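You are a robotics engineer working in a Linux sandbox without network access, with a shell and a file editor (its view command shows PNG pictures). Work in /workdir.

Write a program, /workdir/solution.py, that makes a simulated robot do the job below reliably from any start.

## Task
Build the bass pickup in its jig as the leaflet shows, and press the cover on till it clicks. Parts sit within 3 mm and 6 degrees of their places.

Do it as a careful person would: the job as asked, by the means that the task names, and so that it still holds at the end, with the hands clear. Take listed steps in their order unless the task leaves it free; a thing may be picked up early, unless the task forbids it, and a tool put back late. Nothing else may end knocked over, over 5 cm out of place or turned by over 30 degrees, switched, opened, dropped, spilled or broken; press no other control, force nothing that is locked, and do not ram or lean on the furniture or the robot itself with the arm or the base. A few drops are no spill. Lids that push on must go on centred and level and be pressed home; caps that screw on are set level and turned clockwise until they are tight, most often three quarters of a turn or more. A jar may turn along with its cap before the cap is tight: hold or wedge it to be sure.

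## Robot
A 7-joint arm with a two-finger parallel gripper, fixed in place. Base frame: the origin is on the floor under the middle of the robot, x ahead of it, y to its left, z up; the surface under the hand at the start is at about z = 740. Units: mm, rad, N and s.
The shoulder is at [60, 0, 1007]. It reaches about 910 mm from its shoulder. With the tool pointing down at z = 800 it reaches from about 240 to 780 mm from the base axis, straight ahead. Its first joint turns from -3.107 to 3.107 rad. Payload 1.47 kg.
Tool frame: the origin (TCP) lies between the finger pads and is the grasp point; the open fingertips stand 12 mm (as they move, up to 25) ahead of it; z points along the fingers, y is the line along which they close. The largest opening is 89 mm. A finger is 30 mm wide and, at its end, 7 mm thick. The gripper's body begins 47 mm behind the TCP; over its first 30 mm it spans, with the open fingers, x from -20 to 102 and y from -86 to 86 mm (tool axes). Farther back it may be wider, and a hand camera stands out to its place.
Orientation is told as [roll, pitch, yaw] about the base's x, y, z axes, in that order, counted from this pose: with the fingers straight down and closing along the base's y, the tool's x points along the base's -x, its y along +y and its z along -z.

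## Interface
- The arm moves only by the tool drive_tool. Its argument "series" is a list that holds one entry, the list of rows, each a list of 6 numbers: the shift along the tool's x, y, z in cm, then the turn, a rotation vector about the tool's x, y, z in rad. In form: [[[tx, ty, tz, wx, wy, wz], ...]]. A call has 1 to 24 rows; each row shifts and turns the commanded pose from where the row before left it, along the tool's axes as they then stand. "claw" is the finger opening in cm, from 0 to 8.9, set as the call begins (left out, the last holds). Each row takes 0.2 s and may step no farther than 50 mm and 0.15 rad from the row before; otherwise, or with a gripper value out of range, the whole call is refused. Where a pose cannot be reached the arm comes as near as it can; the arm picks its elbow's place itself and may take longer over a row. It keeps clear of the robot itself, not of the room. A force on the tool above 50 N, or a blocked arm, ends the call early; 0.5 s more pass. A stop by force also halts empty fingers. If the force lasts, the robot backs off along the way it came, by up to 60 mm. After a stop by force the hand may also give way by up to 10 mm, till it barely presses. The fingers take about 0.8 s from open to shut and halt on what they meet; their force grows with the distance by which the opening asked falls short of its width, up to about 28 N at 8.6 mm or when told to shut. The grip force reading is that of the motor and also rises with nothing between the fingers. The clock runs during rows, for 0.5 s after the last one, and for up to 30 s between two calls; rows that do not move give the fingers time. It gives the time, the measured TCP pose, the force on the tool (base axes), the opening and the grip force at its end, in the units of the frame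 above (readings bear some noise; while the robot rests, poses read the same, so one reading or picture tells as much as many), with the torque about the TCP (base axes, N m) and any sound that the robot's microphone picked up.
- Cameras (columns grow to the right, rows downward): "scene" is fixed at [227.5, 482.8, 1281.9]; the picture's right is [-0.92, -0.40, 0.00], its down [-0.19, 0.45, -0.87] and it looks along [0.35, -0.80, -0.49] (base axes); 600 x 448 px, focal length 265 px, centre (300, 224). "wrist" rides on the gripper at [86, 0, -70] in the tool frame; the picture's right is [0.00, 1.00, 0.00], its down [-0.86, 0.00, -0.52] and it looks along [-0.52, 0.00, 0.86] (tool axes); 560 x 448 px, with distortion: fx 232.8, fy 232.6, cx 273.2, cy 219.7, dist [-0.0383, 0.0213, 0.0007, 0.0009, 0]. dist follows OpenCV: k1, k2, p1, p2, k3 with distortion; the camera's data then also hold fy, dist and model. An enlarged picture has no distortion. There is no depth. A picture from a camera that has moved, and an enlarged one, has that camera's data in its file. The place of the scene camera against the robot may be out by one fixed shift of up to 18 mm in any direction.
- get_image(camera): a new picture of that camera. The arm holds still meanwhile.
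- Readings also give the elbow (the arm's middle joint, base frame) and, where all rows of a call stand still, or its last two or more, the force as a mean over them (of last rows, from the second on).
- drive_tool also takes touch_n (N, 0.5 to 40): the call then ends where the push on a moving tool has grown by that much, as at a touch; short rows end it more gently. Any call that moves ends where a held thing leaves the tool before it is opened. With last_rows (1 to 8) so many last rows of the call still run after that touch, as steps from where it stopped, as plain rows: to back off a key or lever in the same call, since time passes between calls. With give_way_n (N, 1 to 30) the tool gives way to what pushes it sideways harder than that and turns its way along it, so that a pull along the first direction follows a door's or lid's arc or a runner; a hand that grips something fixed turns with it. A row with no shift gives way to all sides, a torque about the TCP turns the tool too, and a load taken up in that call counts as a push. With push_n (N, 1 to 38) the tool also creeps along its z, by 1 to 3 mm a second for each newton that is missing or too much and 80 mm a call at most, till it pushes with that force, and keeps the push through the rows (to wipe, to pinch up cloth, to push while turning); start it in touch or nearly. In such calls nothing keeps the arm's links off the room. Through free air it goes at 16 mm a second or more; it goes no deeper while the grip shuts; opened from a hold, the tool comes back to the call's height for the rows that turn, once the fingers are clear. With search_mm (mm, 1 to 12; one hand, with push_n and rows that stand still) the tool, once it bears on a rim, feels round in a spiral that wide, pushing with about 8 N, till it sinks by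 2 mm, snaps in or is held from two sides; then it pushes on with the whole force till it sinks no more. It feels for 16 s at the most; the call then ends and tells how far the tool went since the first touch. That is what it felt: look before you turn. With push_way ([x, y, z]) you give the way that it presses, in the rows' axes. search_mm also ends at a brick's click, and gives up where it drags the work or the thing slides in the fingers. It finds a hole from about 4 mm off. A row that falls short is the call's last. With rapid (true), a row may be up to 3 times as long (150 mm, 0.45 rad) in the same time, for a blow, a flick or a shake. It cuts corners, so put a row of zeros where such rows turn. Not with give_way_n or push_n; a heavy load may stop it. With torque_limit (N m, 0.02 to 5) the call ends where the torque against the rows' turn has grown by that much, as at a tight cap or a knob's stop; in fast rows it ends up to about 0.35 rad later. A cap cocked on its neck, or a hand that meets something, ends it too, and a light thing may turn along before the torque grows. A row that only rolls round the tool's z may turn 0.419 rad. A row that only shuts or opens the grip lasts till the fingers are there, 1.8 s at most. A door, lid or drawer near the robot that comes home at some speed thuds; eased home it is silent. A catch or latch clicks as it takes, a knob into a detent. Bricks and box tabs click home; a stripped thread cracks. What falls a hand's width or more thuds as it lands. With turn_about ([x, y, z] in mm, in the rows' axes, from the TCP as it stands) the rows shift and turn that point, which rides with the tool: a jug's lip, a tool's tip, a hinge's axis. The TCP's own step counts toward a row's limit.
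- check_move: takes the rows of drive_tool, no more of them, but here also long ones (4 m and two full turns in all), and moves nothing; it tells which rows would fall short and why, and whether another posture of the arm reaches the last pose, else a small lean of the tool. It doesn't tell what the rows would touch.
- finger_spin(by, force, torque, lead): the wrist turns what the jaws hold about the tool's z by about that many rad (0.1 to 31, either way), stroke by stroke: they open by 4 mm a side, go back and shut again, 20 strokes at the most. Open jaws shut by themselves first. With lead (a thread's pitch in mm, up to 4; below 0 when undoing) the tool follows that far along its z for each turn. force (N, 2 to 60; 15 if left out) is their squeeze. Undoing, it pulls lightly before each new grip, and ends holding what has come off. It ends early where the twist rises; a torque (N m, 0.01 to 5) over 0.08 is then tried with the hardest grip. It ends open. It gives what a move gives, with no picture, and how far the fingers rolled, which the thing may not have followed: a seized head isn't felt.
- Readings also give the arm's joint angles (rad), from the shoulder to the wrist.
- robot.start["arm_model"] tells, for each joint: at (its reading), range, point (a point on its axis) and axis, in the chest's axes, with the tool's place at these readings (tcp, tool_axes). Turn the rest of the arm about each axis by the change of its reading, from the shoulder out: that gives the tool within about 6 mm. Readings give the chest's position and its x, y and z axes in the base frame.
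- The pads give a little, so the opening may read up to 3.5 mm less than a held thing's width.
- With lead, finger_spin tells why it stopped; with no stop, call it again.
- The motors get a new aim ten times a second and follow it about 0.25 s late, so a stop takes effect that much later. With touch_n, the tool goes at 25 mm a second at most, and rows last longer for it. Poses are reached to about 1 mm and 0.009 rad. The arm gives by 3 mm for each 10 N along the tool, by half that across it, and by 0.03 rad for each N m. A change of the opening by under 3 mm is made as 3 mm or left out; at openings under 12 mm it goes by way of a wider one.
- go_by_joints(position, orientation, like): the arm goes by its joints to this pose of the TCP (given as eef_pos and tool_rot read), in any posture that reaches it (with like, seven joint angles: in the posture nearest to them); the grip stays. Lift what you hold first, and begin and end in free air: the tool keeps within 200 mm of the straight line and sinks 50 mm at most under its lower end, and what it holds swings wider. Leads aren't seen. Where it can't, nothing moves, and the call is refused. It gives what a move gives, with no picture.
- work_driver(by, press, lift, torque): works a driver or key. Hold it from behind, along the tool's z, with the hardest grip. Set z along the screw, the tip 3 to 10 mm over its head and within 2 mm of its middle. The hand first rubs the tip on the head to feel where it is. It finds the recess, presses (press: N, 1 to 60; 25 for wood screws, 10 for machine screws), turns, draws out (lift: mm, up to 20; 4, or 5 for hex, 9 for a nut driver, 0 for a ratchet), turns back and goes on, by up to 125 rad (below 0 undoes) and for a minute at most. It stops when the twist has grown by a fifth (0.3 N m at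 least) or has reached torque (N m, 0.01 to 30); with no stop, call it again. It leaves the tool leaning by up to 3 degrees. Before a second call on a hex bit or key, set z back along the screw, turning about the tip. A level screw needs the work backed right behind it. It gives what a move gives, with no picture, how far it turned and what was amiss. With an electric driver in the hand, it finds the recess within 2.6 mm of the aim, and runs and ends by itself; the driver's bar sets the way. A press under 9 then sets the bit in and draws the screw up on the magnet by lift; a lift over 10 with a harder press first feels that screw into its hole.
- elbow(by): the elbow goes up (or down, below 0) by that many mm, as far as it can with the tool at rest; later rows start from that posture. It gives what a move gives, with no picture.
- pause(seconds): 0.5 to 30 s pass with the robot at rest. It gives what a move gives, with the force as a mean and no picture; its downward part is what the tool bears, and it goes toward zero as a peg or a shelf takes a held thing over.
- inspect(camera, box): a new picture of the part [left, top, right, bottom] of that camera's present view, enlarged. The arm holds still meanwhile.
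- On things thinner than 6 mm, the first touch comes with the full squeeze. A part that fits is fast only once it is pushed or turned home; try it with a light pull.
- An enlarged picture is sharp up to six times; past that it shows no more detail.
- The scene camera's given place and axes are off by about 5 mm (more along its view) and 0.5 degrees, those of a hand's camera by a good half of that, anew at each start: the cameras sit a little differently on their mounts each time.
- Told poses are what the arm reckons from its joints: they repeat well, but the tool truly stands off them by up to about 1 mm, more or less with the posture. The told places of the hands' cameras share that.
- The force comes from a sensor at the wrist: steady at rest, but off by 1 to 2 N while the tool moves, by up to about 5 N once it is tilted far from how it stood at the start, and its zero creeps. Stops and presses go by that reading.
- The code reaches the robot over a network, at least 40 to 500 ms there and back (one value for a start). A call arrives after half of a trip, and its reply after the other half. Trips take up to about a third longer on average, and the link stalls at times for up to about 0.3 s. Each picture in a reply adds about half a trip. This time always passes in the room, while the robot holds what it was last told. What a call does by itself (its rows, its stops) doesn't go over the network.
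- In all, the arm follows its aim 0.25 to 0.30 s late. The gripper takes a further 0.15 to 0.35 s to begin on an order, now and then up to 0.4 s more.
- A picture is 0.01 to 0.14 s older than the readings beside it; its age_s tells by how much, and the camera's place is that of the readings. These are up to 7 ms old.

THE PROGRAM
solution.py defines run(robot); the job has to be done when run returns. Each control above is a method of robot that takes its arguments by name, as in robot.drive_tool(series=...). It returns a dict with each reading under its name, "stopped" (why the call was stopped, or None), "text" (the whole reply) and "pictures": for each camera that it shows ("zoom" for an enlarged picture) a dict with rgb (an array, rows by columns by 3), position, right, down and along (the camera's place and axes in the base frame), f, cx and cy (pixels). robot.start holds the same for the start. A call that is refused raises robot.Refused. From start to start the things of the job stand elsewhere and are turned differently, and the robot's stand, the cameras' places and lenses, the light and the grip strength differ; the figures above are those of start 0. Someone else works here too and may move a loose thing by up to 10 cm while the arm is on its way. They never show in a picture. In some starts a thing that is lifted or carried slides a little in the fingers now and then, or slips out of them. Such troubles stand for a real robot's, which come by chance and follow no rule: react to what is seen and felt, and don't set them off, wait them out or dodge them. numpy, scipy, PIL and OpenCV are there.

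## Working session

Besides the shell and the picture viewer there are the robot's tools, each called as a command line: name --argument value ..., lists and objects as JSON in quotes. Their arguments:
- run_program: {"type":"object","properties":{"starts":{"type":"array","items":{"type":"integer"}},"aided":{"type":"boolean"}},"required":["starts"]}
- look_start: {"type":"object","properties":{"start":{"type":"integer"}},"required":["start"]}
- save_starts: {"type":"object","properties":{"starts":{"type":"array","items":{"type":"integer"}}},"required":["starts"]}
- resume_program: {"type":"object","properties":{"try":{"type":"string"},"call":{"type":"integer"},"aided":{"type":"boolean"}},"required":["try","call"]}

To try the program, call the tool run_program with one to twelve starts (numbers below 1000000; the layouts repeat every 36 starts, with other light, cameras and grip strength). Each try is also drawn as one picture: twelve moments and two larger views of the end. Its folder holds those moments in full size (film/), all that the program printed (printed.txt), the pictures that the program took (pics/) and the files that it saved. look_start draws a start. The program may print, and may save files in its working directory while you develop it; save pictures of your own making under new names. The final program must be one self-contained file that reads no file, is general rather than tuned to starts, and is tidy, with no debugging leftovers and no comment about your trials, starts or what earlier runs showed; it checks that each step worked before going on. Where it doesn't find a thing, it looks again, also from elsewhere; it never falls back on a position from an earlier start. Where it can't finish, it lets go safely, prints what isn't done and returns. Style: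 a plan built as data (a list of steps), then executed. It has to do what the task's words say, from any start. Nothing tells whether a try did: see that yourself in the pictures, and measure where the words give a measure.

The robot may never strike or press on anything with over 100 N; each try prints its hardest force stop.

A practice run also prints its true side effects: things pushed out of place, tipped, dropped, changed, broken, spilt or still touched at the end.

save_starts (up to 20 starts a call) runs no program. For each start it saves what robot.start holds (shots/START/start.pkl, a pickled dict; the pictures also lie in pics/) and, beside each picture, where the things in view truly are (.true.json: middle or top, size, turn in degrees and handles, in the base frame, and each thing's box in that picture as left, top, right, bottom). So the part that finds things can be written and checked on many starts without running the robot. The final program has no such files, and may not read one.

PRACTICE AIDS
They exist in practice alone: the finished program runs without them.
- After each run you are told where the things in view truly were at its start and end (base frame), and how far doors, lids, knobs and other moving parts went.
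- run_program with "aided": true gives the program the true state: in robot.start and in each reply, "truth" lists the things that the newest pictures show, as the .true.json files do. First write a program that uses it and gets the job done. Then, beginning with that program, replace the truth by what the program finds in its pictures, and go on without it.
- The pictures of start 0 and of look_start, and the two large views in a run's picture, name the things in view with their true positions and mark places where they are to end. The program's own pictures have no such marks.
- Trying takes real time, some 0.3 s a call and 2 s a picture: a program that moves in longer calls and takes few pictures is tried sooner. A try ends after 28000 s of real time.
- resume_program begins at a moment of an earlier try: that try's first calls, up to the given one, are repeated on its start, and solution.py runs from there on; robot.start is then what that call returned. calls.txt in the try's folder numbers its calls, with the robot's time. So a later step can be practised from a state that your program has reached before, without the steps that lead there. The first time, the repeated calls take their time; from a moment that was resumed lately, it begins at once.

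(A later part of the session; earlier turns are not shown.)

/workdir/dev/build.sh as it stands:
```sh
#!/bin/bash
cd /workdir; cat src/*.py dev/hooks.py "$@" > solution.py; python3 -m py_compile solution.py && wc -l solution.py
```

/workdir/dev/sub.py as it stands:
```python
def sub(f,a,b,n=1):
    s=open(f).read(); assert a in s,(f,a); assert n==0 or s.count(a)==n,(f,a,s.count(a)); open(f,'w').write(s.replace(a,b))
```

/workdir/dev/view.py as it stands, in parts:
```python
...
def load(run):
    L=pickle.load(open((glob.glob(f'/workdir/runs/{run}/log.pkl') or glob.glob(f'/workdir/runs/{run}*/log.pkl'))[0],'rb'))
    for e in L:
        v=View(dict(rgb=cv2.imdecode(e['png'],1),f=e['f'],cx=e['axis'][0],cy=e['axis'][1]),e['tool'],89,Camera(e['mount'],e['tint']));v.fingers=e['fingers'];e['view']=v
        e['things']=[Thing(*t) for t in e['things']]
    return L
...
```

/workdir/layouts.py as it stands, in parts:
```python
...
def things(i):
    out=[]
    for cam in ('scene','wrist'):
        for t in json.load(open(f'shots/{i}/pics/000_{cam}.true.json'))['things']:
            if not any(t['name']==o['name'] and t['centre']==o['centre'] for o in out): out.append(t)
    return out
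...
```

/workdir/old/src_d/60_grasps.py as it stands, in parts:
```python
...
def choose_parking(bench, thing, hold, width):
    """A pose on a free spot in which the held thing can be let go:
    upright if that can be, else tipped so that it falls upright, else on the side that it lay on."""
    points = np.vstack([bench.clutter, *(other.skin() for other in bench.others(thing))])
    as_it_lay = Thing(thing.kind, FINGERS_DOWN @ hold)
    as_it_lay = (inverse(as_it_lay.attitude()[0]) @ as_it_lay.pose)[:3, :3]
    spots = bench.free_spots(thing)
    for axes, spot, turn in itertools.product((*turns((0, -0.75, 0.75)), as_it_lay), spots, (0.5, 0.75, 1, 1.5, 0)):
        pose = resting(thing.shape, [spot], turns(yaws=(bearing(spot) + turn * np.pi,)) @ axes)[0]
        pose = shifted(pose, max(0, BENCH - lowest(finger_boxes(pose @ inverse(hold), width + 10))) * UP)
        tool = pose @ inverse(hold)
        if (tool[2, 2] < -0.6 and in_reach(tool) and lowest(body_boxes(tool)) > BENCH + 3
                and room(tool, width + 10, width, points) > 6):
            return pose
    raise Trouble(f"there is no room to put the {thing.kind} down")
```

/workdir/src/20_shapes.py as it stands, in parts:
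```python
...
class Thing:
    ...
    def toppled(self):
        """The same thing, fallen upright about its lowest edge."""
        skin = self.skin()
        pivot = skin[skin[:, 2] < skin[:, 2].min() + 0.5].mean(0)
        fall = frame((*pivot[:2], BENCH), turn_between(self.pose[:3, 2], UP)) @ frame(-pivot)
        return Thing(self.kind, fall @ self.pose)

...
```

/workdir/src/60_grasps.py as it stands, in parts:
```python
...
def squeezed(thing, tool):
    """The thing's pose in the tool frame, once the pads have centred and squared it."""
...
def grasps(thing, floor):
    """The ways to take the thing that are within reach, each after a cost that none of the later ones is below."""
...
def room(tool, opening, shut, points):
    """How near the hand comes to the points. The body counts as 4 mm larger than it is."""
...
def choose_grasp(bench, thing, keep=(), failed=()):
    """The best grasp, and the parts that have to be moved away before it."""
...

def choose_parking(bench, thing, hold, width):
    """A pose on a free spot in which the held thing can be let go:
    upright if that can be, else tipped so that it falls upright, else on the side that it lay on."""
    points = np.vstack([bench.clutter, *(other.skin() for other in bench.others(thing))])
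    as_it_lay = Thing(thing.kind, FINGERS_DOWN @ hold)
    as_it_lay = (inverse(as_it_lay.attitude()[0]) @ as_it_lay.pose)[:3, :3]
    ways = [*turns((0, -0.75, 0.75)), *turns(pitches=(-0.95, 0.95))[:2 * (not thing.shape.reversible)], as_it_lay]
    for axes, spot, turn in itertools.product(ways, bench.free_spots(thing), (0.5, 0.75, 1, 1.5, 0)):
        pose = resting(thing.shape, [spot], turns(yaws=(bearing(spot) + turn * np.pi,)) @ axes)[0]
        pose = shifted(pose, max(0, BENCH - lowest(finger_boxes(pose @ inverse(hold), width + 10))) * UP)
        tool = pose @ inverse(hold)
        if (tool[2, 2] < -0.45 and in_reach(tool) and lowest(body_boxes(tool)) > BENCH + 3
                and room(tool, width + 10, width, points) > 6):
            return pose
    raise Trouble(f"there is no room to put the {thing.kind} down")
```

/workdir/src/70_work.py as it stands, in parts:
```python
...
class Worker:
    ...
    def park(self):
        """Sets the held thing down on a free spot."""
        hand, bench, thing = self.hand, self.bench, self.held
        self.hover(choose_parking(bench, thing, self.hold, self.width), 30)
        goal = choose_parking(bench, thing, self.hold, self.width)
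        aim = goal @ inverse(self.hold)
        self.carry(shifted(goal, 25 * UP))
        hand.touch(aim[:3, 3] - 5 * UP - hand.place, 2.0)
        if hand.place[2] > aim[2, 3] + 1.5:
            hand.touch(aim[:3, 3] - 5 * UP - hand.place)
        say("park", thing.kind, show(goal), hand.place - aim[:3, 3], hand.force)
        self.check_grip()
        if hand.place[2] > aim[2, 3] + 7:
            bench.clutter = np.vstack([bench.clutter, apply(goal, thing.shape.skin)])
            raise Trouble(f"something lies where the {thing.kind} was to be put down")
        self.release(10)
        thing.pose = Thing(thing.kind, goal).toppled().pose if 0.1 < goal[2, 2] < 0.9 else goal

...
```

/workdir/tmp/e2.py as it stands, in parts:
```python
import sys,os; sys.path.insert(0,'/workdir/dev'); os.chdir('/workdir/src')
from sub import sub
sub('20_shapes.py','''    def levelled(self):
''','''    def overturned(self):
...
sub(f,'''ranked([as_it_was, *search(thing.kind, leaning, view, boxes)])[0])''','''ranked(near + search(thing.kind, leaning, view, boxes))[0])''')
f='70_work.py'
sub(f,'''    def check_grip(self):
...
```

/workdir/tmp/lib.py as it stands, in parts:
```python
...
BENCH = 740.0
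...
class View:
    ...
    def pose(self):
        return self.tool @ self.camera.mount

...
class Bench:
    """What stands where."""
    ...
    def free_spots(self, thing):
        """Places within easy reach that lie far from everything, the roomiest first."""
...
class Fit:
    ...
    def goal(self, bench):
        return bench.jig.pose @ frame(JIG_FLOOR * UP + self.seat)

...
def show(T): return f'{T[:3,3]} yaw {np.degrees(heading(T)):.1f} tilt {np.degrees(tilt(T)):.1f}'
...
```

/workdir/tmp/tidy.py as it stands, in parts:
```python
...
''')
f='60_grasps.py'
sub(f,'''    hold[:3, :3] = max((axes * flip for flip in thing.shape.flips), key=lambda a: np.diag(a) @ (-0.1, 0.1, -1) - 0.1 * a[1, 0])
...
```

```bash
cd /workdir; cat src/30_vision.py; cat src/35_finding.py
```

```text
# ---------------------------------------------------------------- pictures

DIRECTIONS = 12
LEVEL = (20, 20, 0.05, 0.002, 0.002, 0.3)       # how far a fit may shift and turn a thing
ANYHOW = (10, 10, 10, 0.2, 0.2, 0.2)


def camera_pose(picture):
    axes = np.column_stack([picture["right"], picture["down"], picture["along"]])
    return frame(picture["position"], Rotation.from_matrix(axes).as_rotvec())


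@dataclass
class Camera:
    """What is known of the hand camera."""
    mount: np.ndarray                   # its pose in the tool frame
    bench_tint: np.ndarray = None       # the bench's colour as it sees it


class View:
    """An enlarged picture of the hand camera, with the pose of the tool that took it."""

    def __init__(self, picture, tool, opening, camera):
        self.rgb, self.tool, self.camera = picture["rgb"], tool, camera
        self.focus, self.axis = picture["f"], np.array([picture["cx"], picture["cy"]])
        self.limit = np.array(self.rgb.shape[1::-1]) - 1
        self.fingers = finger_boxes(tool, opening)
        self.smooth = cv2.GaussianBlur(self.rgb.astype(np.float32), (0, 0), 0.8)
        grain = np.median(np.linalg.norm(self.smooth[2:] - self.smooth[:-2], axis=2)) / 2
        self.faint = max(1.0, 2.5 * grain)      # grey levels per pixel that still count as an edge
        self.maps = {}

    @property
    def pose(self):
        return self.tool @ self.camera.mount

    @property
    def eye(self):
        return self.pose[:3, 3]

    def project(self, points):
        pose = self.pose
        local = (points - pose[:3, 3]) @ pose[:3, :3]
        return self.axis + self.focus * local[..., :2] / np.maximum(local[..., 2:], 1.0)

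    def inside(self, pixels, margin=0):
        return ((pixels >= margin) & (pixels <= self.limit - margin)).all(-1)

    def sample(self, image, pixels, *layer):
        u, v = np.moveaxis(np.clip(np.rint(pixels), 0, self.limit).astype(int), -1, 0)
        return image[(*layer, v, u)]

    def scale(self, place):
        """Pixels per mm at that place."""
        return self.focus / np.linalg.norm(place - self.eye)

    def hidden(self, points, boxes):
        """Which points lie behind one of the boxes."""
        hidden = np.zeros(points.shape[:-1], bool)
        u, v = np.moveaxis(self.project(points), -1, 0).copy()
        for (pose, low, high), (left, top), (right, bottom) in self.in_sight(boxes):
            near = (u > left) & (u < right) & (v > top) & (v < bottom)
            eye = (self.eye - pose[:3, 3]) @ pose[:3, :3]
            way = pose[:3, :3].T @ (points[near] - self.eye).T + 1e-9
            a, b = (low - eye)[:, None] / way, (high - eye)[:, None] / way
            enter, leave = np.minimum(a, b).max(0), np.maximum(a, b).min(0)
            hidden[near] |= (enter < leave) & (leave > 0) & (enter < 0.992)
        return hidden

    def in_sight(self, boxes):
        """The boxes that show in the picture, each with its least and greatest pixel."""
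        pixels = self.project(corners(boxes)).reshape(-1, 8, 2) if boxes else ()
        return [(box, ends.min(0), ends.max(0)) for box, ends in zip(boxes, pixels)
                if (ends.max(0) > 0).all() and (ends.min(0) < self.limit).all()]

    def tint(self):
        """Log red and log blue over green, which shade hardly changes."""
        log = np.log(cv2.GaussianBlur(self.smooth, (0, 0), 1.0) + 8)
        return log[..., ::2] - log[..., 1:2]

    def mask(self, colour):
        if colour not in self.maps:
            red, blue = np.moveaxis(self.tint() - self.camera.bench_tint, -1, 0)
            wood = (red > 0.16) & (blue < -0.13) & (red < 0.3 - 0.8 * blue)
            plate = (red > 0.45) & ~wood
            grey = (red + 0.6 * blue > 0.085) & ~wood & ~plate
            other = wood | plate | grey
            self.maps.update(wood=wood, red=plate, grey=grey, other=other, bench=~other)
        return self.maps[colour]

    def edge_map(self, reach):
        """For each direction, how plain an edge across it lies within reach pixels."""
        if reach not in self.maps:
            gx, gy = (cv2.Sobel(self.smooth, -1, *order, scale=1 / 8) for order in ((1, 0), (0, 1)))
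            xx, xy, yy = (cv2.GaussianBlur((a * b).sum(2), (0, 0), 0.8) for a, b in ((gx, gx), (gx, gy), (gy, gy)))
            strength = np.sqrt(np.hypot(xx - yy, 2 * xy))
            plain = np.clip((strength - 0.5 * self.faint) / (strength + 1.5 * self.faint), 0, 1)
            plain *= (strength / np.maximum(cv2.dilate(strength, np.ones((3, 3))), 1e-6)) ** 2
            doubled = np.arctan2(2 * xy, xx - yy)
            disc = cv2.getStructuringElement(cv2.MORPH_ELLIPSE, (2 * reach + 1,) * 2)
            layers = []
            for angle in np.arange(DIRECTIONS) * 2 * np.pi / DIRECTIONS:
                layer = cv2.dilate(plain * np.maximum(np.cos(doubled - angle), 0) ** 3, disc)
                layers.append(np.uint8(255 * cv2.GaussianBlur(layer, (0, 0), 0.3 + reach / 2)))
            self.maps[reach] = np.array(layers)
        return self.maps[reach]

    def outline(self, shape, poses, thin=1):
        """The shape's edge points at these poses: places, pixels, normals in the picture, and which face the camera."""
        edges, axes, origins = shape.edges[::thin], poses[:, :3, :3], poses[:, None, :3, 3]
        if shape.round:
            side = unit(np.cross(axes[..., 2], self.eye - origins[:, 0]))
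            axes = np.stack([np.cross(side, axes[..., 2]), side, axes[..., 2]], -1)
        points, tangents, wall, face = (edges[:, i:i + 3] @ axes.transpose(0, 2, 1) for i in (0, 3, 6, 9))
        points = points + origins
        pixels = self.project(points)
        along = unit(self.project(points + 0.1 * tangents) - pixels)
        to_eye = unit(self.eye - points)
        facing = np.maximum((wall * to_eye).sum(-1), (face * to_eye).sum(-1)) > 0.12
        facing &= (edges[:, 12] == 0) | (edges[:, 12] * (axes[:, None, :, 2] * to_eye).sum(-1) > 0.12)
        return points, pixels, along[..., ::-1] * (-1, 1), facing & self.inside(pixels, 4)

    def nearest_edges(self, pixels, normals, spread):
        """For each pixel, the way along its normal to the likeliest edge, and how plain that is."""
        steps = np.arange(-int(2.5 * spread) - 2, int(2.5 * spread) + 2.1, 0.5)
        across = pixels[:, None] + steps[:, None] * normals[:, None]
        along = normals[:, None, ::-1] * (-1, 1)
        colours = sum(cv2.remap(self.smooth, np.float32(across + k * along), None, cv2.INTER_LINEAR,
                                borderMode=cv2.BORDER_REPLICATE) for k in (-1.5, 0, 1.5)) / 3
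        slope = np.linalg.norm(colours[:, 4:] - colours[:, :-4], axis=2) / 2
        before, here, after = slope[:, :-2], slope[:, 1:-1], slope[:, 2:]
        plain = np.clip((here - 0.5 * self.faint) / (here + 1.5 * self.faint), 0, 1) * (here >= before) * (here > after)
        rows, best = np.arange(len(pixels)), (plain * np.exp(-0.5 * (steps[3:-3] / spread) ** 2)).argmax(1)
        before, here, after = before[rows, best], here[rows, best], after[rows, best]
        between = np.clip(0.25 * (before - after) / np.minimum(before - 2 * here + after, -1e-6), -0.5, 0.5)
        return steps[3:-3][best] + between, plain[rows, best]


def rate(shape, poses, view, tolerance, boxes=()):
    """For many poses at once, how much of the shape's outline has an edge within the tolerance (mm)."""
    edges = view.edge_map(max(1, round(tolerance * view.scale(poses[0, :3, 3]))))
    found, sought = [], []
    for first in range(0, len(poses), 4000):
        points, pixels, normals, shown = view.outline(shape, poses[first:first + 4000], max(1, shape.detail // 70))
        shown &= ~view.hidden(points, boxes)
        direction = np.rint(np.arctan2(normals[..., 1], normals[..., 0]) / np.pi * DIRECTIONS).astype(int)
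        found.extend((view.sample(edges, pixels, direction % DIRECTIONS) * shown).sum(1) / 255)
        sought.extend(shown.sum(1))
    return found / np.maximum(sought, max(1, 0.6 * max(sought)))


def pulls(shape, pose, view, spread, boxes, axes):
    """For each point of the outline that shows: how it moves across itself as the shape shifts along and turns about
    the axes, how far off its edge lies, what weight that has, and whether the edge counts as found."""
    points, pixels, normals, shown = (a[0] for a in view.outline(shape, pose[None]))
    shown &= ~view.hidden(points, boxes)
    if not shown.any():
        return np.empty((0, 9))
    points, pixels, normals = points[shown], pixels[shown], normals[shown]
    centre = apply(pose, shape.middle)
    scale = view.scale(centre)
    width = max(1.2, spread * scale)
    ways, plain = view.nearest_edges(pixels, normals, width)
    by_shift = np.column_stack([((view.project(points + 0.01 * a) - pixels) * normals).sum(1) * 100 for a in axes.T])
    weights = plain / (1 + (1.5 * ways / width) ** 2) ** 2 / width
    found = np.clip(3 * plain - 0.5, 0, 1) * np.exp(-0.5 * (ways / max(1.0, 0.2 * scale)) ** 2)
    return np.column_stack([by_shift, np.cross((points - centre) @ axes, by_shift), ways, weights, found])


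def fit(shape, pose, views, slack, search=1.5, boxes=(), axes=None):
    """Draws the shape onto the edges within about search mm. The slack tells how far it is likely to
    shift along and turn about the axes. Gives the pose and the share of the outline that was found."""
    axes = np.eye(3) if axes is None else axes[:3, :3]
    stiffness = np.diag(1 / np.square(slack))
    start, centre, change = pose, apply(pose, shape.middle), np.zeros(6)
    screens = {view: [box for box, _, _ in view.in_sight([*view.fingers, *boxes])] for view in views}
    for spread in search * 0.65 ** np.arange(9):
        rows = np.vstack([pulls(shape, pose, view, spread, screens[view], axes) for view in views])
        if len(rows) < 8:
            return start, 0.0
        slopes, (ways, weights, found) = rows[:, :6], rows[:, 6:].T
        change += np.linalg.solve(stiffness + slopes.T @ (slopes * weights[:, None]),
                                  slopes.T @ (ways * weights) - stiffness @ change)
        pose = frame(centre + axes @ change[:3], axes @ change[3:]) @ frame(-centre) @ start
    return pose, found.sum() / max(len(found), 0.25 * shape.detail * len(views))


def variations(pose, about, **ranges):
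    """The pose, shifted along (x, y, z) and turned about (rx, ry, rz) the axes of another in every combination."""
    steps = np.array(list(itertools.product(*(ranges.get(k, [0.0]) for k in ("x", "y", "z", "rx", "ry", "rz")))))
    moves = np.tile(np.eye(4), (len(steps), 1, 1))
    moves[:, :3, 3], moves[:, :3, :3] = steps[:, :3], Rotation.from_rotvec(steps[:, 3:]).as_matrix()
    return about @ moves @ inverse(about) @ pose


def span(limit, spacing):
    return spacing * np.arange(-round(limit / spacing), round(limit / spacing) + 1)


def ranked(fits):
    return sorted(fits, key=lambda f: -f[1])


def best_fits(shape, poses, view, slack, tolerance, boxes=(), axes=None, tries=3):
    """Rates the poses and fits the best few that differ. Gives those fits, the best first."""
    rating = rate(shape, poses, view, tolerance, boxes)
    ends = np.array([[-shape.size[0] / 2, 0, 0, 1], [shape.size[0] / 2, 0, 0, 1], [0, 0, shape.size[2], 1]])
    ends = (poses @ (ends * (not shape.round, 1, 1, 1)).T).reshape(len(poses), -1)
    fits = []
    for _ in range(min(tries, len(poses))):
        best = rating.argmax()
        fits.append(fit(shape, poses[best], [view], slack, tolerance, boxes, axes))
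        rating[np.abs(ends - ends[best]).max(1) < 2 * tolerance] = -1
    return ranked(fits)


# ---------------------------------------------------------------- finding things

CELL = 2.0
CELLS = np.stack(np.meshgrid(np.arange(220, 960, CELL), np.arange(-540, 540, CELL), indexing="ij"), -1)
PLAIN, LIKELY = 0.8, 0.62       # shares of the outline


def turns(rolls=(0,), pitches=(0,), yaws=(0,)):
    return Rotation.from_euler("xyz", list(itertools.product(rolls, pitches, yaws))).as_matrix()


def resting(shape, places, axes):
    """Poses with each of the axes at each of the places: the middle over it, the lowest point level with it."""
    origins = -axes @ shape.middle
    origins[:, 2] = -(axes[:, 2] @ shape.skin.T).min(1)
    poses = np.tile(np.eye(4), (len(places), len(axes), 1, 1))
    poses[..., :3, :3], poses[..., :3, 3] = axes, origins + np.array(places)[:, None]
    return poses.reshape(-1, 4, 4)


def let_down(shape, poses, boxes):
    """The poses, each at the height where the shape just touches the bench or one of the boxes."""
    tops = on_top(CELLS.reshape(-1, 2), boxes)[:, 2].reshape(CELLS.shape[:2])
    gaps = np.full(len(poses), np.inf)
    for point in shape.skin[::len(shape.skin) // 150 + 1]:
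        places = poses[:, :3, :3] @ point + poses[:, :3, 3]
        under = ndimage.map_coordinates(tops, (places[:, :2] - CELLS[0, 0]).T / CELL, order=0, mode="nearest")
        gaps = np.minimum(gaps, places[:, 2] - under)
    poses[:, 2, 3] -= gaps
    return poses


def around(place, reach, spacing):
    return np.array(grid(span(reach, spacing), span(reach, spacing))) + place[:2]


def gap_under(thing, boxes):
    skin = thing.skin()
    return (skin - on_top(skin[:, :2], boxes, thing.centre[2]))[:, 2].min()


def can_rest(thing, boxes):
    """Whether the thing is neither in the air nor inside something. A pole that leans needs something to lean on."""
    nearest, height = box_distance(thing.skin(), boxes).min(), thing.skin()[:, 2].min() - BENCH
    propped = not thing.shape.round or tilt(thing.attitude()[0]) < 0.1 or nearest < 2
    return propped and nearest > -3.5 and height > -5 and min(nearest, abs(height)) < (3 if thing.shape.round else 12)


def plainer(usual, other):
    """The usual fit, unless the other is clearly better."""
    return other if other[1] > usual[1] + 0.08 else usual


def settle(thing, views, boxes):
    """Takes a thing that nearly rests or is nearly level to be so: pictures tell little of distance and slight tilt."""
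    def dropped(guess, slack):
        gap, ray = gap_under(guess, boxes), guess.centre - views[0].eye
        lowered = shifted(guess.pose, -gap * (abs(gap) < 6) * ray / ray[2])
        pose, share = fit(guess.shape, lowered, views, slack, 0.8, boxes)
        return pose, share * can_rest(Thing(guess.kind, pose), boxes)

    leaning = dropped(thing, (3, 3, 0.3, 0.03, 0.03, 0.05))
    if tilt(thing.attitude()[0]) > (0.15 if thing.shape.round else 0.055):
        return leaning
    level = dropped(thing.levelled(), LEVEL)
    return level if thing.shape.round else plainer(level, leaning)


def agreement(thing, views, boxes):
    """How well the thing fits the views on average, allowing for the arm's small error in each."""
    return np.mean([fit(thing.shape, thing.pose, [view], (1, 1, 1, 0.01, 0.01, 0.01), 0.8, boxes)[1] for view in views])


def search(kind, poses, view, boxes, patience=1):
    """Fits of a thing that rests near one of the poses, the best first."""
    shape = SHAPES[kind]
    tries = min(60, 3 + patience * len(poses) // 8000)
    fits = best_fits(shape, poses, view, ANYHOW, 1.5 if shape.round else 2.5, boxes, tries=tries)
    return ranked(settle(Thing(kind, pose), [view], boxes) for pose, _ in fits[:2 + tries // 6])


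def sweep(kind, places, view, boxes):
    """Fits of a thing that stands, lies or leans any way round on one of the places, the best first."""
    shape, fits = SHAPES[kind], []
    if shape.round:
        ways = [turns(), turns((0,), (np.pi / 2,), span(1.5, 0.17))]
        ways += [turns((0,), (0.25, 0.5, 0.75, 1.0, 1.3), span(3.0, 0.33))] * (len(places) < 500)
        return ranked(found for axes in ways for found in search(kind, resting(shape, places, axes), view, boxes, 4))
    for roll in shape.rolls:
        found = search(kind, resting(shape, places, turns((roll,), (0,), span(np.pi / 2, 0.06))), view, boxes, 4)
        fits += found + [locate(Thing(kind, pose), view, boxes) for pose, share in found[:1] if share > 0.25]
        if ranked(fits)[0][1] > PLAIN:
            return ranked(fits)
    leaning = resting(shape, places[::2], turns(span(0.5, 0.25), span(0.18, 0.18), span(np.pi / 2, 0.1)))
    return ranked(fits + search(kind, let_down(shape, leaning, boxes), view, boxes, 3))


def confirm(thing, views, boxes):
    """The one pose near the thing's that fits all the views best, and how well."""
    poses = [thing.pose, *(locate(thing, view, boxes)[0] for view in views[1:])]
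    fits = [Thing(thing.kind, fit(thing.shape, pose, views, ANYHOW, 2.0, boxes)[0]) for pose in poses]
    pose, share = ranked(settle(fitted, views, boxes) for fitted in fits)[0]
    return pose, share and agreement(Thing(thing.kind, pose), views, boxes)


def locate(thing, view, boxes, may_lean=True):
    """Fits a thing near its present pose: level, unless it fits clearly better leaning or on another side."""
    shape, level = thing.shape, thing.levelled()
    guesses = variations(shifted(level.pose, -gap_under(level, boxes) * UP), frame(thing.centre),
                         x=span(4, 1), y=span(4, 1), rz=span(0.08, 0.027))
    pose, share = best_fits(shape, guesses, view, LEVEL, 1.3, boxes, tries=2)[0]
    if share > PLAIN or not may_lean:
        return pose, share
    low = thing.skin()[:, 2].min()
    floors = (low, max(BENCH, low - 15)) if low > BENCH + 6 and not shape.round else (low,)
    places = [(*place, z) for place in around(thing.centre, 10, 2 if shape.round else 3) for z in floors]
    near = [settle(Thing(thing.kind, fit(shape, guess.pose, [view], ANYHOW, 2.5, boxes)[0]), [view], boxes)
            for guess in ([thing] if shape.reversible else [thing, thing.overturned()])]
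    if shape.round:
        return plainer((pose, share), ranked(near + sweep(thing.kind, places, view, boxes))[0])
    yaws = heading(pose) + span(0.1, 0.05)
    leaning = resting(shape, places, turns(np.arctan2(pose[2, 1], pose[2, 2]) + span(0.5, 0.1), span(0.28, 0.07), yaws))
    best = plainer((pose, share), ranked(near + search(thing.kind, leaning, view, boxes))[0])
    for roll in shape.rolls:
        if best[1] < PLAIN:
            best = plainer(best, search(thing.kind, resting(shape, places, turns((roll,), (0,), yaws)), view, boxes)[0])
    return best


class Ground:
    """The bench as seen from above, put together from several views."""

    def __init__(self, views, known=()):
        self.views, self.known = views, []
        self.open = [np.ones(view.rgb.shape[:2], np.uint8) for view in views]     # pixels that no known thing covers
        self.unseen = self.shows(10, "bench", "other").sum(0) < 0.9
        for thing in known:
            self.add(thing)

    def add(self, thing):
        self.known.append(thing)
        for view, pixels in zip(self.views, self.open):
            for pose, low, high in thing.boxes():
                outline = view.project(corners([(pose, np.subtract(low, (2, 2, 0)), np.add(high, (2, 2, 1)))]))
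                cv2.fillConvexPoly(pixels, cv2.convexHull(np.int32(np.rint(outline))), 0)

    def shows(self, height, *colours):
        """For each colour and cell, the share of the views that show it at that height over the bench."""
        counts, seen = np.zeros((len(colours), *CELLS.shape[:2]), np.float32), 0
        cells = np.array(grid((0, 50), (0, 50)))
        places = np.column_stack([CELLS[0, 0] + CELL * cells[:, ::-1], np.full(4, BENCH + height)])
        for view, pixels in zip(self.views, self.open):
            local = apply(inverse(view.pose), places)
            spots = view.axis + view.focus * local[:, :2] / local[:, 2:]
            warp = cv2.getPerspectiveTransform(np.float32(cells), np.float32(spots))
            layers = [cv2.warpPerspective(np.float32(layer), warp, CELLS.shape[1::-1],
                                          flags=cv2.WARP_INVERSE_MAP | cv2.INTER_LINEAR)
                      for layer in (pixels, *(pixels * view.mask(colour) for colour in colours))]
            seen, counts = seen + layers[0], counts + layers[1:]
        return counts / np.maximum(seen, 0.9)

    def guesses(self, kind, count, least, barred=False):
        """Level poses where the kind's colour has about its outline, outside the barred cells, the best first."""
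        shape = SHAPES[kind]
        half = np.array(shape.size[:2]) / 2
        inner, outer = self.shows(shape.size[2], shape.colour, "other") ** 2
        outer = np.maximum(outer, ndimage.binary_dilation(self.unseen, iterations=6))
        ticks = span(np.hypot(*half) + 7, CELL)
        offsets = np.stack(np.meshgrid(ticks, ticks, indexing="ij"), -1)
        yaws, scores = [0.0] if shape.round else np.arange(0, np.pi, 0.1), []
        for yaw in yaws:
            local = offsets @ frame(turn=yaw * UP)[:2, :2]
            beyond = np.linalg.norm(local, axis=2) - half[0] if shape.round else (np.abs(local) - half).max(2)
            body, ring = np.float32(beyond < -1), np.float32(abs(beyond - 4.5) < 2.5)
            scores.append(cv2.filter2D(inner, -1, body / body.sum()) - 0.8 * cv2.filter2D(outer, -1, ring / ring.sum()))
        score, way = np.where(barred, 0, np.max(scores, 0)), np.argmax(scores, 0)
        for _ in range(count):
            best = np.unravel_index(score.argmax(), score.shape)
            if score[best] < least:
                return
            yield Thing(kind, frame((*CELLS[best], BENCH), yaws[way[best]] * UP))
            score[np.linalg.norm(CELLS - CELLS[best], axis=2) < max(half[1], 8)] = 0

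    def best_views(self, thing):
        """The two nearest of the views that show most of the thing."""
        shares = {view: view.inside(view.project(thing.skin()[::5]), 4).mean() for view in self.views}
        views = sorted(self.views, key=lambda view: 0.2 / view.scale(thing.centre) - shares[view])
        return [view for view in views[:2] if shares[view] > 0.3]

    def find(self, kind, count, anywhere=False):
        """Adds up to that many things of the kind, if they are plain to see. What reaches out of sight,
        like the leaflet with its drawings, is passed over unless they may be anywhere."""
        shape = SHAPES[kind]
        for thing in self.guesses(kind, count + 3, shape.vivid, not anywhere and self.unknown()[1]) if count else ():
            same = [other for other in self.known if other.kind == kind]
            views = self.best_views(thing)
            if count and views and box_distance(thing.centre[None], boxes_of(same))[0] > 3:
                may_lean = shape.colour != "wood" and not shape.round
                thing.pose, share = ranked(locate(thing, view, boxes_of(self.known), may_lean) for view in views)[0]
                note("guess", views[0], [thing], share)
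                if share > (0.45 if shape.round else 0.7):
                    self.add(thing)
                    count -= 1

    def unknown(self):
        """Numbers for the patches that are neither bench nor known, and the cells of those that reach out of sight."""
        other = np.maximum(*(self.shows(height, "other")[0] for height in (6, 18))) > 0.6
        patches, _ = ndimage.label(ndimage.binary_opening(other, np.ones((2, 2))) | self.unseen, np.ones((3, 3)))
        return patches, np.isin(patches, patches[self.unseen])

    def remainder(self):
        """The cells of large unknown things or out of sight, and those of each small unknown thing."""
        patches, endless = self.unknown()
        areas = np.bincount(patches.ravel()) * CELL ** 2
        large = endless | (patches > 0) & (areas[patches] > 9000)
        small = [patches == i for i in np.argsort(-areas) if i and areas[i] > 30]
        return large, [cells for cells in small if not large[cells].any()]
```

```bash
cd /workdir; cat > tmp/e1.py <<'EOF'
import sys,os; sys.path.insert(0,'/workdir/dev'); os.chdir('/workdir/src')
from sub import sub
sub('20_shapes.py','''        """The same thing, fallen upright about its lowest edge."""
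        skin = self.skin()
''','''        """The same thing, fallen upright about its lowest edge if it stood tipped."""
        if not 0.1 < self.pose[2, 2] < 0.9:
            return self
        skin = self.skin()
''')
sub('70_work.py','''Thing(thing.kind, goal).toppled().pose if 0.1 < goal[2, 2] < 0.9 else goal''','''Thing(thing.kind, goal).toppled().pose''')
sub('60_grasps.py','''def choose_parking(bench, thing, hold, width):
    """A pose on a free spot in which the held thing can be let go:
    upright if that can be, else tipped so that it falls upright, else on the side that it lay on."""
''','''def handy(thing, points):
    """Whether one of the best ways to take the thing from the bench keeps well clear of the points."""
    best = itertools.takewhile(lambda found: found[0] < 1, grasps(thing, BENCH))
    return any(room(grasp.tool, grasp.opening, grasp.width, points) > 6 for _, grasp in best)


def choose_parking(bench, thing, hold, width):
    """A pose on a free spot in which the held thing can be let go, if possible one from which it is easily taken again:
    upright if that can be, else tipped so that it falls upright, else on the side that it lay on."""
''')
sub('60_grasps.py','''    for axes, spot, turn in itertools.product(ways, bench.free_spots(thing), (0.5, 0.75, 1, 1.5, 0)):
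''','''    spots = bench.free_spots(thing)
    for axes, choosy, spot, turn in itertools.product(ways, (True, False), spots, (0.5, 0.75, 1, 1.5, 0)):
''')
sub('60_grasps.py','''                and room(tool, width + 10, width, points) > 6):
''','''                and room(tool, width + 10, width, points) > 6
                and (not choosy or handy(Thing(thing.kind, pose).toppled(), points))):
''')
EOF
python3 tmp/e1.py; dev/build.sh; cat > tmp/t10.py <<'EOF'
import sys,time; sys.path.insert(0,'/workdir')
from dev.evalfind import *
cl,T=pickle.load(open('tmp/b234.pkl','rb'))
b=Bench(None); b.clutter=cl; b.things=[Thing(*t) for t in T]; b.jig=next(t for t in b.things if t.kind=='jig')
th=b.things[-1]
for it in range(4):
    t0=time.time()
    g,w=choose_grasp(b,th); h=squeezed(th,g.tool)
    print('grasp',round(g.cost,1),show(g.tool),g.direct,w)
    if g.direct: break
    p=choose_parking(b,th,h,g.width); print('park',show(p),round(time.time()-t0,1)); th.pose=Thing(th.kind,p).toppled().pose
EOF
python3 tmp/t10.py; head -20 dev/evalfind.py
```

```text
1664 solution.py
grasp 4.0 [ 380.57 -140.61  764.94] yaw -114.1 tilt 0.0 False []
park [ 384.14 -150.57  744.91] yaw 0.0 tilt 90.0 0.5
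grasp 3.4 [ 387.54 -159.27  764.36] yaw 111.4 tilt 64.7 False []
park [ 380. -140.  740.] yaw 66.4 tilt 0.0 0.4
grasp 0.0 [ 380.   -140.    778.14] yaw -113.6 tilt 0.0 True []
import sys,time; sys.path.insert(0,'/workdir')
from dev.tools import *
from dev.view import load
KINDS = {'pickup base plate': 'plate', 'ceramic bar magnet': 'magnet', 'wound bass coil': 'coil', 'steel pole piece': 'pole','bass pickup cover': 'cover', 'plate rest': 'rest', 'pole piece stand': 'stand'}
def data(s,run='014'):
    L=load(f'{run}_start{s}'); m=pickle.load(open(f'/workdir/runs/{run}_start{s}/more.pkl','rb'))
    cam=Camera(m['mount'],m['tint']); V=[e['view'] for e in L if e['tag']=='overview'][:16]
    for v in V: v.camera=cam
    return V,Thing('jig',m['jig']),[t for t in m['truth'] if t['name'] in KINDS]
def err(t,T):
    c=[q for q in T if KINDS[q['name']]==t.kind]
    if not c: return 'none'
    q=min(c,key=lambda q:np.linalg.norm(t.centre[:2]-q['centre'][:2]))
    return f"{np.linalg.norm(t.centre[:2]-q['centre'][:2]):.0f}"+(f"/t{q['tilt']}:{np.degrees(tilt(t.pose)):.0f}" if q['tilt'] or tilt(t.pose)>.03 else '')
if __name__=='__main__':
  for s in sys.argv[1:]:
    V,jig,T=data(s); t0=time.time(); NOTES.clear()
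    G=Ground(V); G.add(jig)
    for kind,n in (('stand',1),('cover',1),('plate',1),('rest',1),('coil',2),('magnet',1),('pole',8)):
        G.find(kind,n)
```

```bash
cd /workdir; python3 dev/evalplan.py 7 10 19 22; cp -r src old/src_i; dev/build.sh dev/inject_pole.py
```

```text
7 2s pole c4.5 lean16 x-4 o10 REGRASP
10 2s pole c0.8 lean8 x2 o10  | pole c4.5 lean16 x-4 o10 REGRASP
19 3s magnet c5.3 lean4 x-42 o10 REGRASP
22 8s magnet c3.5 lean4 x-0 o10 REGRASP | pole c0.8 lean8 x-2 o10  | pole c2.0 lean0 x-0 o10 
1697 solution.py
```

run_program --starts '[234,235,237,242]'

```text
start 234: the program ran to its end; ended at 1282 s after 665 calls; force stops 0; side effects: none; picture: runs/031_start234/film.png
truly, at the start (base frame, mm): pickup base plate middle [362.0, -237.0, 751.0], turned 81.0 degrees; ceramic bar magnet middle [446.0, -75.0, 744.0], turned -172.0 degrees; wound bass coil middle [698.0, -355.0, 746.0], turned 114.0 degrees; wound bass coil middle [701.0, -150.0, 746.0], turned 123.0 degrees; steel pole piece middle [448.0, 151.0, 751.0], turned -87.0 degrees; steel pole piece middle [634.0, -125.0, 751.0], turned 112.0 degrees; steel pole piece middle [445.0, -254.0, 751.0], turned 37.0 degrees; steel pole piece middle [686.0, 113.0, 751.0], turned 135.0 degrees; steel pole piece middle [393.0, -120.0, 751.0], turned -178.0 degrees; steel pole piece middle [380.0, 169.0, 751.0], turned -32.0 degrees; steel pole piece middle [613.0, 119.0, 751.0], turned -35.0 degrees; steel pole piece middle [523.0, -256.0, 751.0], turned -46.0 degrees; bass pickup cover middle [617.0, 10.0, 751.0], turned 77.0 degrees; plate rest middle [482.0, -310.0, 745.0], turned -90.0 degrees; pole piece stand middle [507.0, 35.0, 748.0], turned -90.0 degrees
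truly, at the end (base frame, mm): pickup base plate middle [547.0, -150.0, 767.0], turned -90.0 degrees; wound bass coil middle [535.0, -150.0, 772.0], turned 90.0 degrees; wound bass coil middle [560.0, -150.0, 772.0], turned 90.0 degrees; steel pole piece middle [535.0, -179.0, 771.0], turned 132.0 degrees; steel pole piece middle [380.0, -140.0, 745.0], turned 21.0 degrees; steel pole piece middle [559.0, -179.0, 771.0], turned -70.0 degrees; bass pickup cover middle [617.0, 10.0, 751.0], turned 77.0 degrees; plate rest middle [482.0, -310.0, 745.0], turned -90.0 degrees; pole piece stand middle [507.0, 35.0, 748.0], turned -90.0 degrees
Not done: pole 4 into the near coil; cover over the coils; press the cover till it clicks

start 235: the program ran to its end; ended at 1375 s after 629 calls; force stops 0; side effects: none; picture: runs/031_start235/film.png
truly, at the start (base frame, mm): pickup base plate middle [434.0, -153.0, 751.0], turned 31.0 degrees; ceramic bar magnet middle [612.0, -138.0, 744.0], turned 169.0 degrees; wound bass coil middle [587.0, -280.0, 746.0], turned 3.0 degrees; wound bass coil middle [695.0, -163.0, 746.0], turned 100.0 degrees; steel pole piece middle [564.0, -132.0, 745.0], turned 79.0 degrees; steel pole piece middle [636.0, 56.0, 751.0], turned 113.0 degrees; steel pole piece middle [455.0, 127.0, 751.0], turned 126.0 degrees; steel pole piece middle [677.0, 9.0, 751.0], turned 1.0 degrees; steel pole piece middle [717.0, 101.0, 751.0], turned 71.0 degrees; steel pole piece middle [481.0, 47.0, 751.0], turned 47.0 degrees; bass pickup cover middle [364.0, 2.0, 751.0], turned 94.0 degrees; plate rest middle [532.0, -210.0, 745.0], turned -90.0 degrees
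truly, at the end (base frame, mm): pickup base plate middle [597.0, -50.0, 767.0], turned 90.0 degrees; wound bass coil middle [610.0, -50.0, 772.0], turned 90.0 degrees; wound bass coil middle [586.0, -50.0, 772.0], turned 90.0 degrees; steel pole piece middle [587.0, -22.0, 771.0], turned 138.0 degrees; steel pole piece middle [610.0, -41.0, 771.0], turned 108.0 degrees; steel pole piece middle [610.0, -79.0, 771.0], turned 101.0 degrees; steel pole piece middle [610.0, -22.0, 771.0], turned -165.0 degrees; steel pole piece middle [586.0, -78.0, 771.0], turned 13.0 degrees; steel pole piece middle [586.0, -41.0, 771.0], turned -51.0 degrees; steel pole piece middle [587.0, -59.0, 771.0], turned 69.0 degrees; steel pole piece middle [610.0, -60.0, 771.0], turned 48.0 degrees; bass pickup cover middle [597.0, -50.0, 771.0], turned 90.0 degrees; plate rest middle [532.0, -210.0, 745.0], turned -90.0 degrees; pole piece stand middle [557.0, 135.0, 748.0], turned -90.0 degrees; pickup leaflet middle [912.0, -20.0, 873.0], turned -93.0 degrees
The pickup is built.

start 237: the program ran to its end; ended at 1197 s after 518 calls; force stops 0; side effects: none; picture: runs/031_start237/film.png
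truly, at the start (base frame, mm): pickup base plate middle [383.0, -42.0, 751.0], turned -27.0 degrees; ceramic bar magnet middle [386.0, 111.0, 744.0], turned -76.0 degrees; wound bass coil middle [589.0, -207.0, 746.0], turned 19.0 degrees; wound bass coil middle [686.0, -135.0, 746.0], turned -95.0 degrees; steel pole piece middle [355.0, 123.0, 745.0], turned 104.0 degrees; steel pole piece middle [585.0, 154.0, 751.0], turned 139.0 degrees; steel pole piece middle [623.0, -96.0, 751.0], turned 96.0 degrees; steel pole piece middle [446.0, 305.0, 751.0], turned -102.0 degrees; steel pole piece middle [709.0, -27.0, 751.0], turned 160.0 degrees; steel pole piece middle [613.0, 160.0, 751.0], turned 75.0 degrees; steel pole piece middle [631.0, -69.0, 751.0], turned 160.0 degrees; bass pickup cover middle [620.0, 248.0, 751.0], turned 116.0 degrees; plate rest middle [482.0, -160.0, 745.0], turned -90.0 degrees
truly, at the end (base frame, mm): pickup base plate middle [547.0, 0.0, 767.0], turned 90.0 degrees; wound bass coil middle [536.0, 0.0, 772.0], turned 91.0 degrees; wound bass coil middle [560.0, 0.0, 772.0], turned -90.0 degrees; steel pole piece middle [535.0, 29.0, 771.0], turned -137.0 degrees; steel pole piece middle [536.0, -9.0, 771.0], turned 134.0 degrees; steel pole piece middle [536.0, 10.0, 771.0], turned 100.0 degrees; steel pole piece middle [559.0, -28.0, 771.0], turned -133.0 degrees; steel pole piece middle [560.0, 10.0, 771.0], turned 167.0 degrees; steel pole piece middle [536.0, -28.0, 771.0], turned -75.0 degrees; steel pole piece middle [560.0, 29.0, 771.0], turned 48.0 degrees; steel pole piece middle [560.0, -9.0, 771.0], turned 162.0 degrees; bass pickup cover middle [547.0, 0.0, 771.0], turned 90.0 degrees; plate rest middle [482.0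, -160.0, 745.0], turned -90.0 degrees; pole piece stand middle [507.0, 185.0, 748.0], turned -90.0 degrees; pickup leaflet middle [884.0, 4.0, 873.0], turned -90.0 degrees
The pickup is built.

start 242: the program ran to its end; ended at 1505 s after 644 calls; force stops 0; side effects: none; picture: runs/031_start242/film.png
truly, at the start (base frame, mm): pickup base plate middle [408.0, -92.0, 751.0], turned 153.0 degrees; ceramic bar magnet middle [597.0, 106.0, 744.0], turned -59.0 degrees; wound bass coil middle [679.0, -98.0, 746.0], turned -175.0 degrees; wound bass coil middle [649.0, -228.0, 746.0], turned 6.0 degrees; steel pole piece middle [710.0, 1.0, 751.0], turned -34.0 degrees; steel pole piece middle [629.0, 57.0, 751.0], turned -18.0 degrees; steel pole piece middle [718.0, 43.0, 751.0], turned 137.0 degrees; steel pole piece middle [403.0, 19.0, 751.0], turned -13.0 degrees; steel pole piece middle [727.0, -40.0, 751.0], turned 51.0 degrees; steel pole piece middle [660.0, 74.0, 751.0], turned 150.0 degrees; steel pole piece middle [429.0, 262.0, 751.0], turned 101.0 degrees; steel pole piece middle [641.0, -67.0, 745.0], turned 178.0 degrees; bass pickup cover middle [615.0, 222.0, 751.0], turned 118.0 degrees; plate rest middle [482.0, -210.0, 745.0], turned -90.0 degrees; pole piece stand middle [507.0, 135.0, 748.0], turned -90.0 degrees
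truly, at the end (base frame, mm): pickup base plate middle [547.0, -50.0, 767.0], turned -90.0 degrees; wound bass coil middle [559.0, -50.0, 772.0], turned 90.0 degrees; wound bass coil middle [536.0, -50.0, 772.0], turned 90.0 degrees; steel pole piece middle [559.0, -40.0, 771.0], turned -43.0 degrees; steel pole piece middle [536.0, -60.0, 771.0], turned -12.0 degrees; steel pole piece middle [536.0, -40.0, 771.0], turned 171.0 degrees; steel pole piece middle [559.0, -78.0, 771.0], turned -46.0 degrees; steel pole piece middle [536.0, -79.0, 771.0], turned 121.0 degrees; steel pole piece middle [558.0, -21.0, 771.0], turned 148.0 degrees; steel pole piece middle [559.0, -59.0, 771.0], turned 17.0 degrees; steel pole piece middle [536.0, -21.0, 771.0], turned 80.0 degrees; bass pickup cover middle [547.0, -50.0, 771.0], turned 90.0 degrees; plate rest middle [482.0, -210.0, 745.0], turned -90.0 degrees; pole piece stand middle [507.0, 135.0, 748.0], turned -90.0 degrees; pickup leaflet middle [867.0, -20.0, 873.0], turned -92.0 degrees
The pickup is built.
```

```bash
cd /workdir; cat dev/lg.sh; ls runs/031_start234 | head; wc -l runs/031_start234/*.txt; tail -70 runs/031_start234/text.txt 2>/dev/null | cut -c1-200
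```

```text
#!/bin/bash
# lg.sh RUN START FROM TO : log lines for calls FROM..TO
awk -v a=$3 -v b=$4 '{n=substr($1,2)+0} n>=a && n<=b && !/\] miss/' /workdir/runs/$1_start$2/log.txt | cut -c1-${5:-150}
calls.txt
film
film.png
joints.txt
log.pkl
log.txt
more.pkl
pics
printed.txt
solution.py
  665 runs/031_start234/calls.txt
  482 runs/031_start234/joints.txt
  196 runs/031_start234/log.txt
    1 runs/031_start234/printed.txt
 1344 total
```

```bash
cd /workdir; grep -v '\] miss' runs/031_start234/log.txt | tail -75 | cut -c1-220
```

```text
[426 p117] look pole [ 394.7 -171.6  744.7] yaw -92.7 tilt 90.0 0.95 moved [ 0.   0.3 -0.1]
[428 p117] down cost 4.0 lean 0 twist 2.0 open 33 floor True [ 0.5  0.  -0.3] [-0.2 -0.3  1. ]
[429 p117] grip 22.8 [-0.9 -0.3  1.5]
[432 p118] hover pole 0.99 slid [ 0.1 -0.2 -0.2] [ 0.5  1.1 -0. ]
[434 p118] park pole [ 384.1 -150.6  744.7] yaw 21.4 tilt 90.0 [ 0.4 -0.4  0.1] [-0.4  0.   0.7]
[439 p119] look pole [ 384.4 -151.3  744.8] yaw 21.3 tilt 90.0 0.83 moved [ 0.3 -0.8  0. ]
[441 p119] down cost 3.4 lean 65 twist 5.5 open 20 floor True [ 0.2 -0.5  0.1] [ 1.4  2.1 -0.4]
[442 p119] grip 9.2 [ 1.4  2.1 -0.9]
[446 p120] hover pole 0.83 slid [ 0.3  0.1 -0.4] [ 5.  -0.   0.1]
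[448 p120] park pole [ 380. -140.  740.] yaw 66.4 tilt 0.0 [ 0.5 -0.2  0.8] [-0.3  0.5  0.4]
[452 p121] look pole [ 381.4 -139.4  740. ] yaw 59.7 tilt 0.0 0.91 moved [1.4 0.6 0. ]
[454 p121] down cost 0.0 lean 0 twist 1.5 open 20 floor False [ 0.3  0.2 -0.8] [-0.7 -0.2  0.5]
[455 p121] grip 9.2 [-0.7 -0.2  0.6]
[458 p122] hover pole 0.75 slid [ 0.  -0.1 -0.1] [ 1.3 13.3 -0. ]
[460 p122] touch [0.5 0.2 6.7] fall 6.9 [-0.7  0.1  1.2]
[464 p123] placed pole 0.94 [-0.  -0.5  0.6] [0.  0.5 0.6]
[466 p123] press 0.0 [-0.9 -0.2  0.8] [0.2 0.1]
[469 p124] look pole [611.6 -63.4 744.8] yaw 122.2 tilt 90.0 0.91 moved [-0.  -0.1 -0. ]
[471 p124] down cost 5.5 lean 4 twist 0.7 open 20 floor True [0.3 0.  0.2] [-1.  -0.1  1. ]
[472 p124] grip 9.6 [-0.8 -0.2  0.7]
[475 p125] hover pole 0.63 slid [-0.8 -0.1 -0.1] [-1.6 16.9  0.2]
[477 p125] park pole [ 384.1 -150.6  744.7] yaw -158.6 tilt 90.0 [ 1.  -0.  -0.3] [-0.9  0.   0.4]
[482 p126] look pole [ 382.8 -152.9  744.8] yaw -131.3 tilt 90.0 0.84 moved [-1.4 -2.3  0. ]
[484 p126] down cost 3.4 lean 65 twist 5.5 open 20 floor True [-0.2 -0.4  0. ] [ 1.2  2.2 -0.1]
[485 p126] grip 9.2 [ 1.3  2.2 -0.7]
[486 p126] EVENT None stopped in row 4: the held thing left the tool [386.1, -162.2, 789.4]
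[486 p126] TROUBLE pole 4 into the near coil the pole is not in the fingers
[490 p127] placed pole 0.38 [-1.   0.  -0.4] [1.  0.  0.4]
[530 p146] examine pole 2 [ 371.3 -124.9  744.7] yaw -159.0 tilt 90.0 0.84
[530 p146] survey jig(547,-150,0) stand(507,35,0) cover(617,11,0) rest(483,-310,0) pole(375,-135,90)
[533 p147] look pole [ 371.7 -125.3  744.7] yaw -158.6 tilt 90.0 0.85 moved [ 0.4 -0.4  0. ]
[535 p147] down cost 3.4 lean 65 twist 5.5 open 20 floor True [ 0.3 -0.3  0.1] [ 1.5  2.  -0.5]
[536 p147] grip 9.2 [ 1.5  2.1 -0.7]
[540 p148] hover pole 0.85 slid [ 0.2  0.1 -0.5] [4.5 8.2 0. ]
[542 p148] park pole [ 380. -140.  740.] yaw 66.4 tilt 0.0 [-0.  -0.4  0.7] [0.2 0.8 0. ]
[546 p149] look pole [ 380.3 -139.6  740. ] yaw 59.9 tilt 0.0 0.91 moved [0.3 0.4 0. ]
[548 p149] down cost 0.0 lean 0 twist 1.5 open 20 floor False [0.1 0.3 0.4] [-0.6 -0.1  0.7]
[549 p149] grip 9.2 [-0.6 -0.1  0.7]
[551 p149] EVENT None stopped in row 5: the held thing left the tool [427.8, -133.4, 834.3]
[552 p149] TROUBLE pole 4 into the near coil the arm was stopped: stopped in row 5: the held thing left the tool; the commanded pose is now the measured one
[555 p150] placed pole 0.32 [-1.  -1.  -0.6] [1.  1.  0.6]
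[582 p162] unwind [-0.709, 0.298, 1.494, 1.887, -0.316, 1.244, -0.686]
[584 p162] unwound [0.396, 0.042, 0.255, 1.899, -0.007, 1.201, -0.915]
[597 p169] examine pole 1 [ 344.  -127.1  744.8] yaw -112.7 tilt 90.0 0.91
[597 p169] survey jig(547,-150,0) stand(507,36,0) cover(617,10,0) rest(482,-310,0) pole(355,-131,90)
[599 p170] look pole [ 344.5 -127.1  744.8] yaw -110.8 tilt 90.0 0.95 moved [0.5 0.  0. ]
[601 p170] down cost 4.0 lean 0 twist 1.6 open 33 floor True [ 0.8 -0.2 -0.2] [-0.2  0.   0.6]
[602 p170] grip 22.8 [-0.1 -0.1  1.3]
[605 p171] hover pole 0.97 slid [-0.3 -0.2 -0.2] [1.3 0.6 0. ]
[607 p171] park pole [ 384.1 -150.6  744.7] yaw -158.6 tilt 90.0 [ 0.1 -0.   0.4] [-0.3  0.   0.9]
[611 p172] look pole [ 384.4 -151.   744.8] yaw -156.7 tilt 90.0 0.89 moved [ 0.2 -0.4  0. ]
[613 p172] down cost 4.1 lean 0 twist 2.4 open 20 floor True [0.2 0.3 0.3] [-0.2 -0.2  0.8]
[614 p172] grip 9.2 [-0.2 -0.1  0.7]
[617 p173] hover pole 0.75 slid [-0.8 -0.2  0.1] [-1.2 -3.6 -0. ]
[619 p173] park pole [ 384.1 -150.6  744.7] yaw 21.4 tilt 90.0 [ 0.3 -0.7 -0.3] [-0.2 -0.1  0.8]
[623 p174] look pole [ 384.6 -151.6  744.8] yaw 106.3 tilt 90.0 0.88 moved [ 0.4 -1.   0. ]
[625 p175] look pole [ 384.5 -151.8  744.7] yaw 36.5 tilt 90.0 0.89 moved [-0.  -0.2 -0. ]
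[627 p175] down cost 4.1 lean 0 twist 0.8 open 33 floor True [ 0.3 -0.6 -0.5] [-0.3  0.1  1.1]
[628 p175] grip 22.8 [-0.4  0.2  1.6]
[631 p176] hover pole 0.95 slid [-0.3 -0.1  0.1] [-1.3 -0.9 -0. ]
[633 p176] park pole [ 384.1 -150.6  744.7] yaw -158.6 tilt 90.0 [-0.3 -0.2 -0. ] [-0.1 -0.1  0.8]
[637 p177] look pole [ 384.3 -151.   744.8] yaw 112.6 tilt 90.0 0.88 moved [ 0.2 -0.4  0. ]
[639 p178] look pole [ 384.3 -150.8  744.8] yaw -108.5 tilt 90.0 0.96 moved [ 0.   0.1 -0. ]
[641 p178] down cost 4.1 lean 0 twist 0.8 open 33 floor True [ 0.4 -0.7 -0.5] [-0.2  0.2  1. ]
[642 p178] grip 22.8 [-0.3  0.2  1.5]
[645 p179] hover pole 0.98 slid [-0.  -0.1  0. ] [-0.4  1.6 -0.1]
[647 p179] park pole [ 384.1 -150.6  744.7] yaw 21.4 tilt 90.0 [0.5 0.4 0.1] [-0.4  0.   0.9]
[651 p180] look pole [ 384.6 -150.2  744.8] yaw 16.7 tilt 90.0 0.88 moved [0.4 0.3 0. ]
[653 p181] look pole [ 384.8 -150.3  744.8] yaw 21.6 tilt 90.0 0.95 moved [ 0.2 -0.  -0. ]
[655 p181] down cost 4.1 lean 0 twist 0.8 open 33 floor True [-0.4  0.6 -0.3] [-0.5  0.   1.2]
[656 p181] grip 22.8 [-0.4 -0.5  1.3]
[659 p182] hover pole 0.98 slid [ 0.4 -0.1 -0.2] [ 0.4  0.2 -0.1]
[661 p182] park pole [ 384.1 -150.6  744.7] yaw 21.4 tilt 90.0 [ 0.1 -0.3  0.2] [-0.4  0.   0.7]
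[663 p182] TROUBLE pole 4 into the near coil the pole cannot be got into its seat
[665 p182] cpu 172
```

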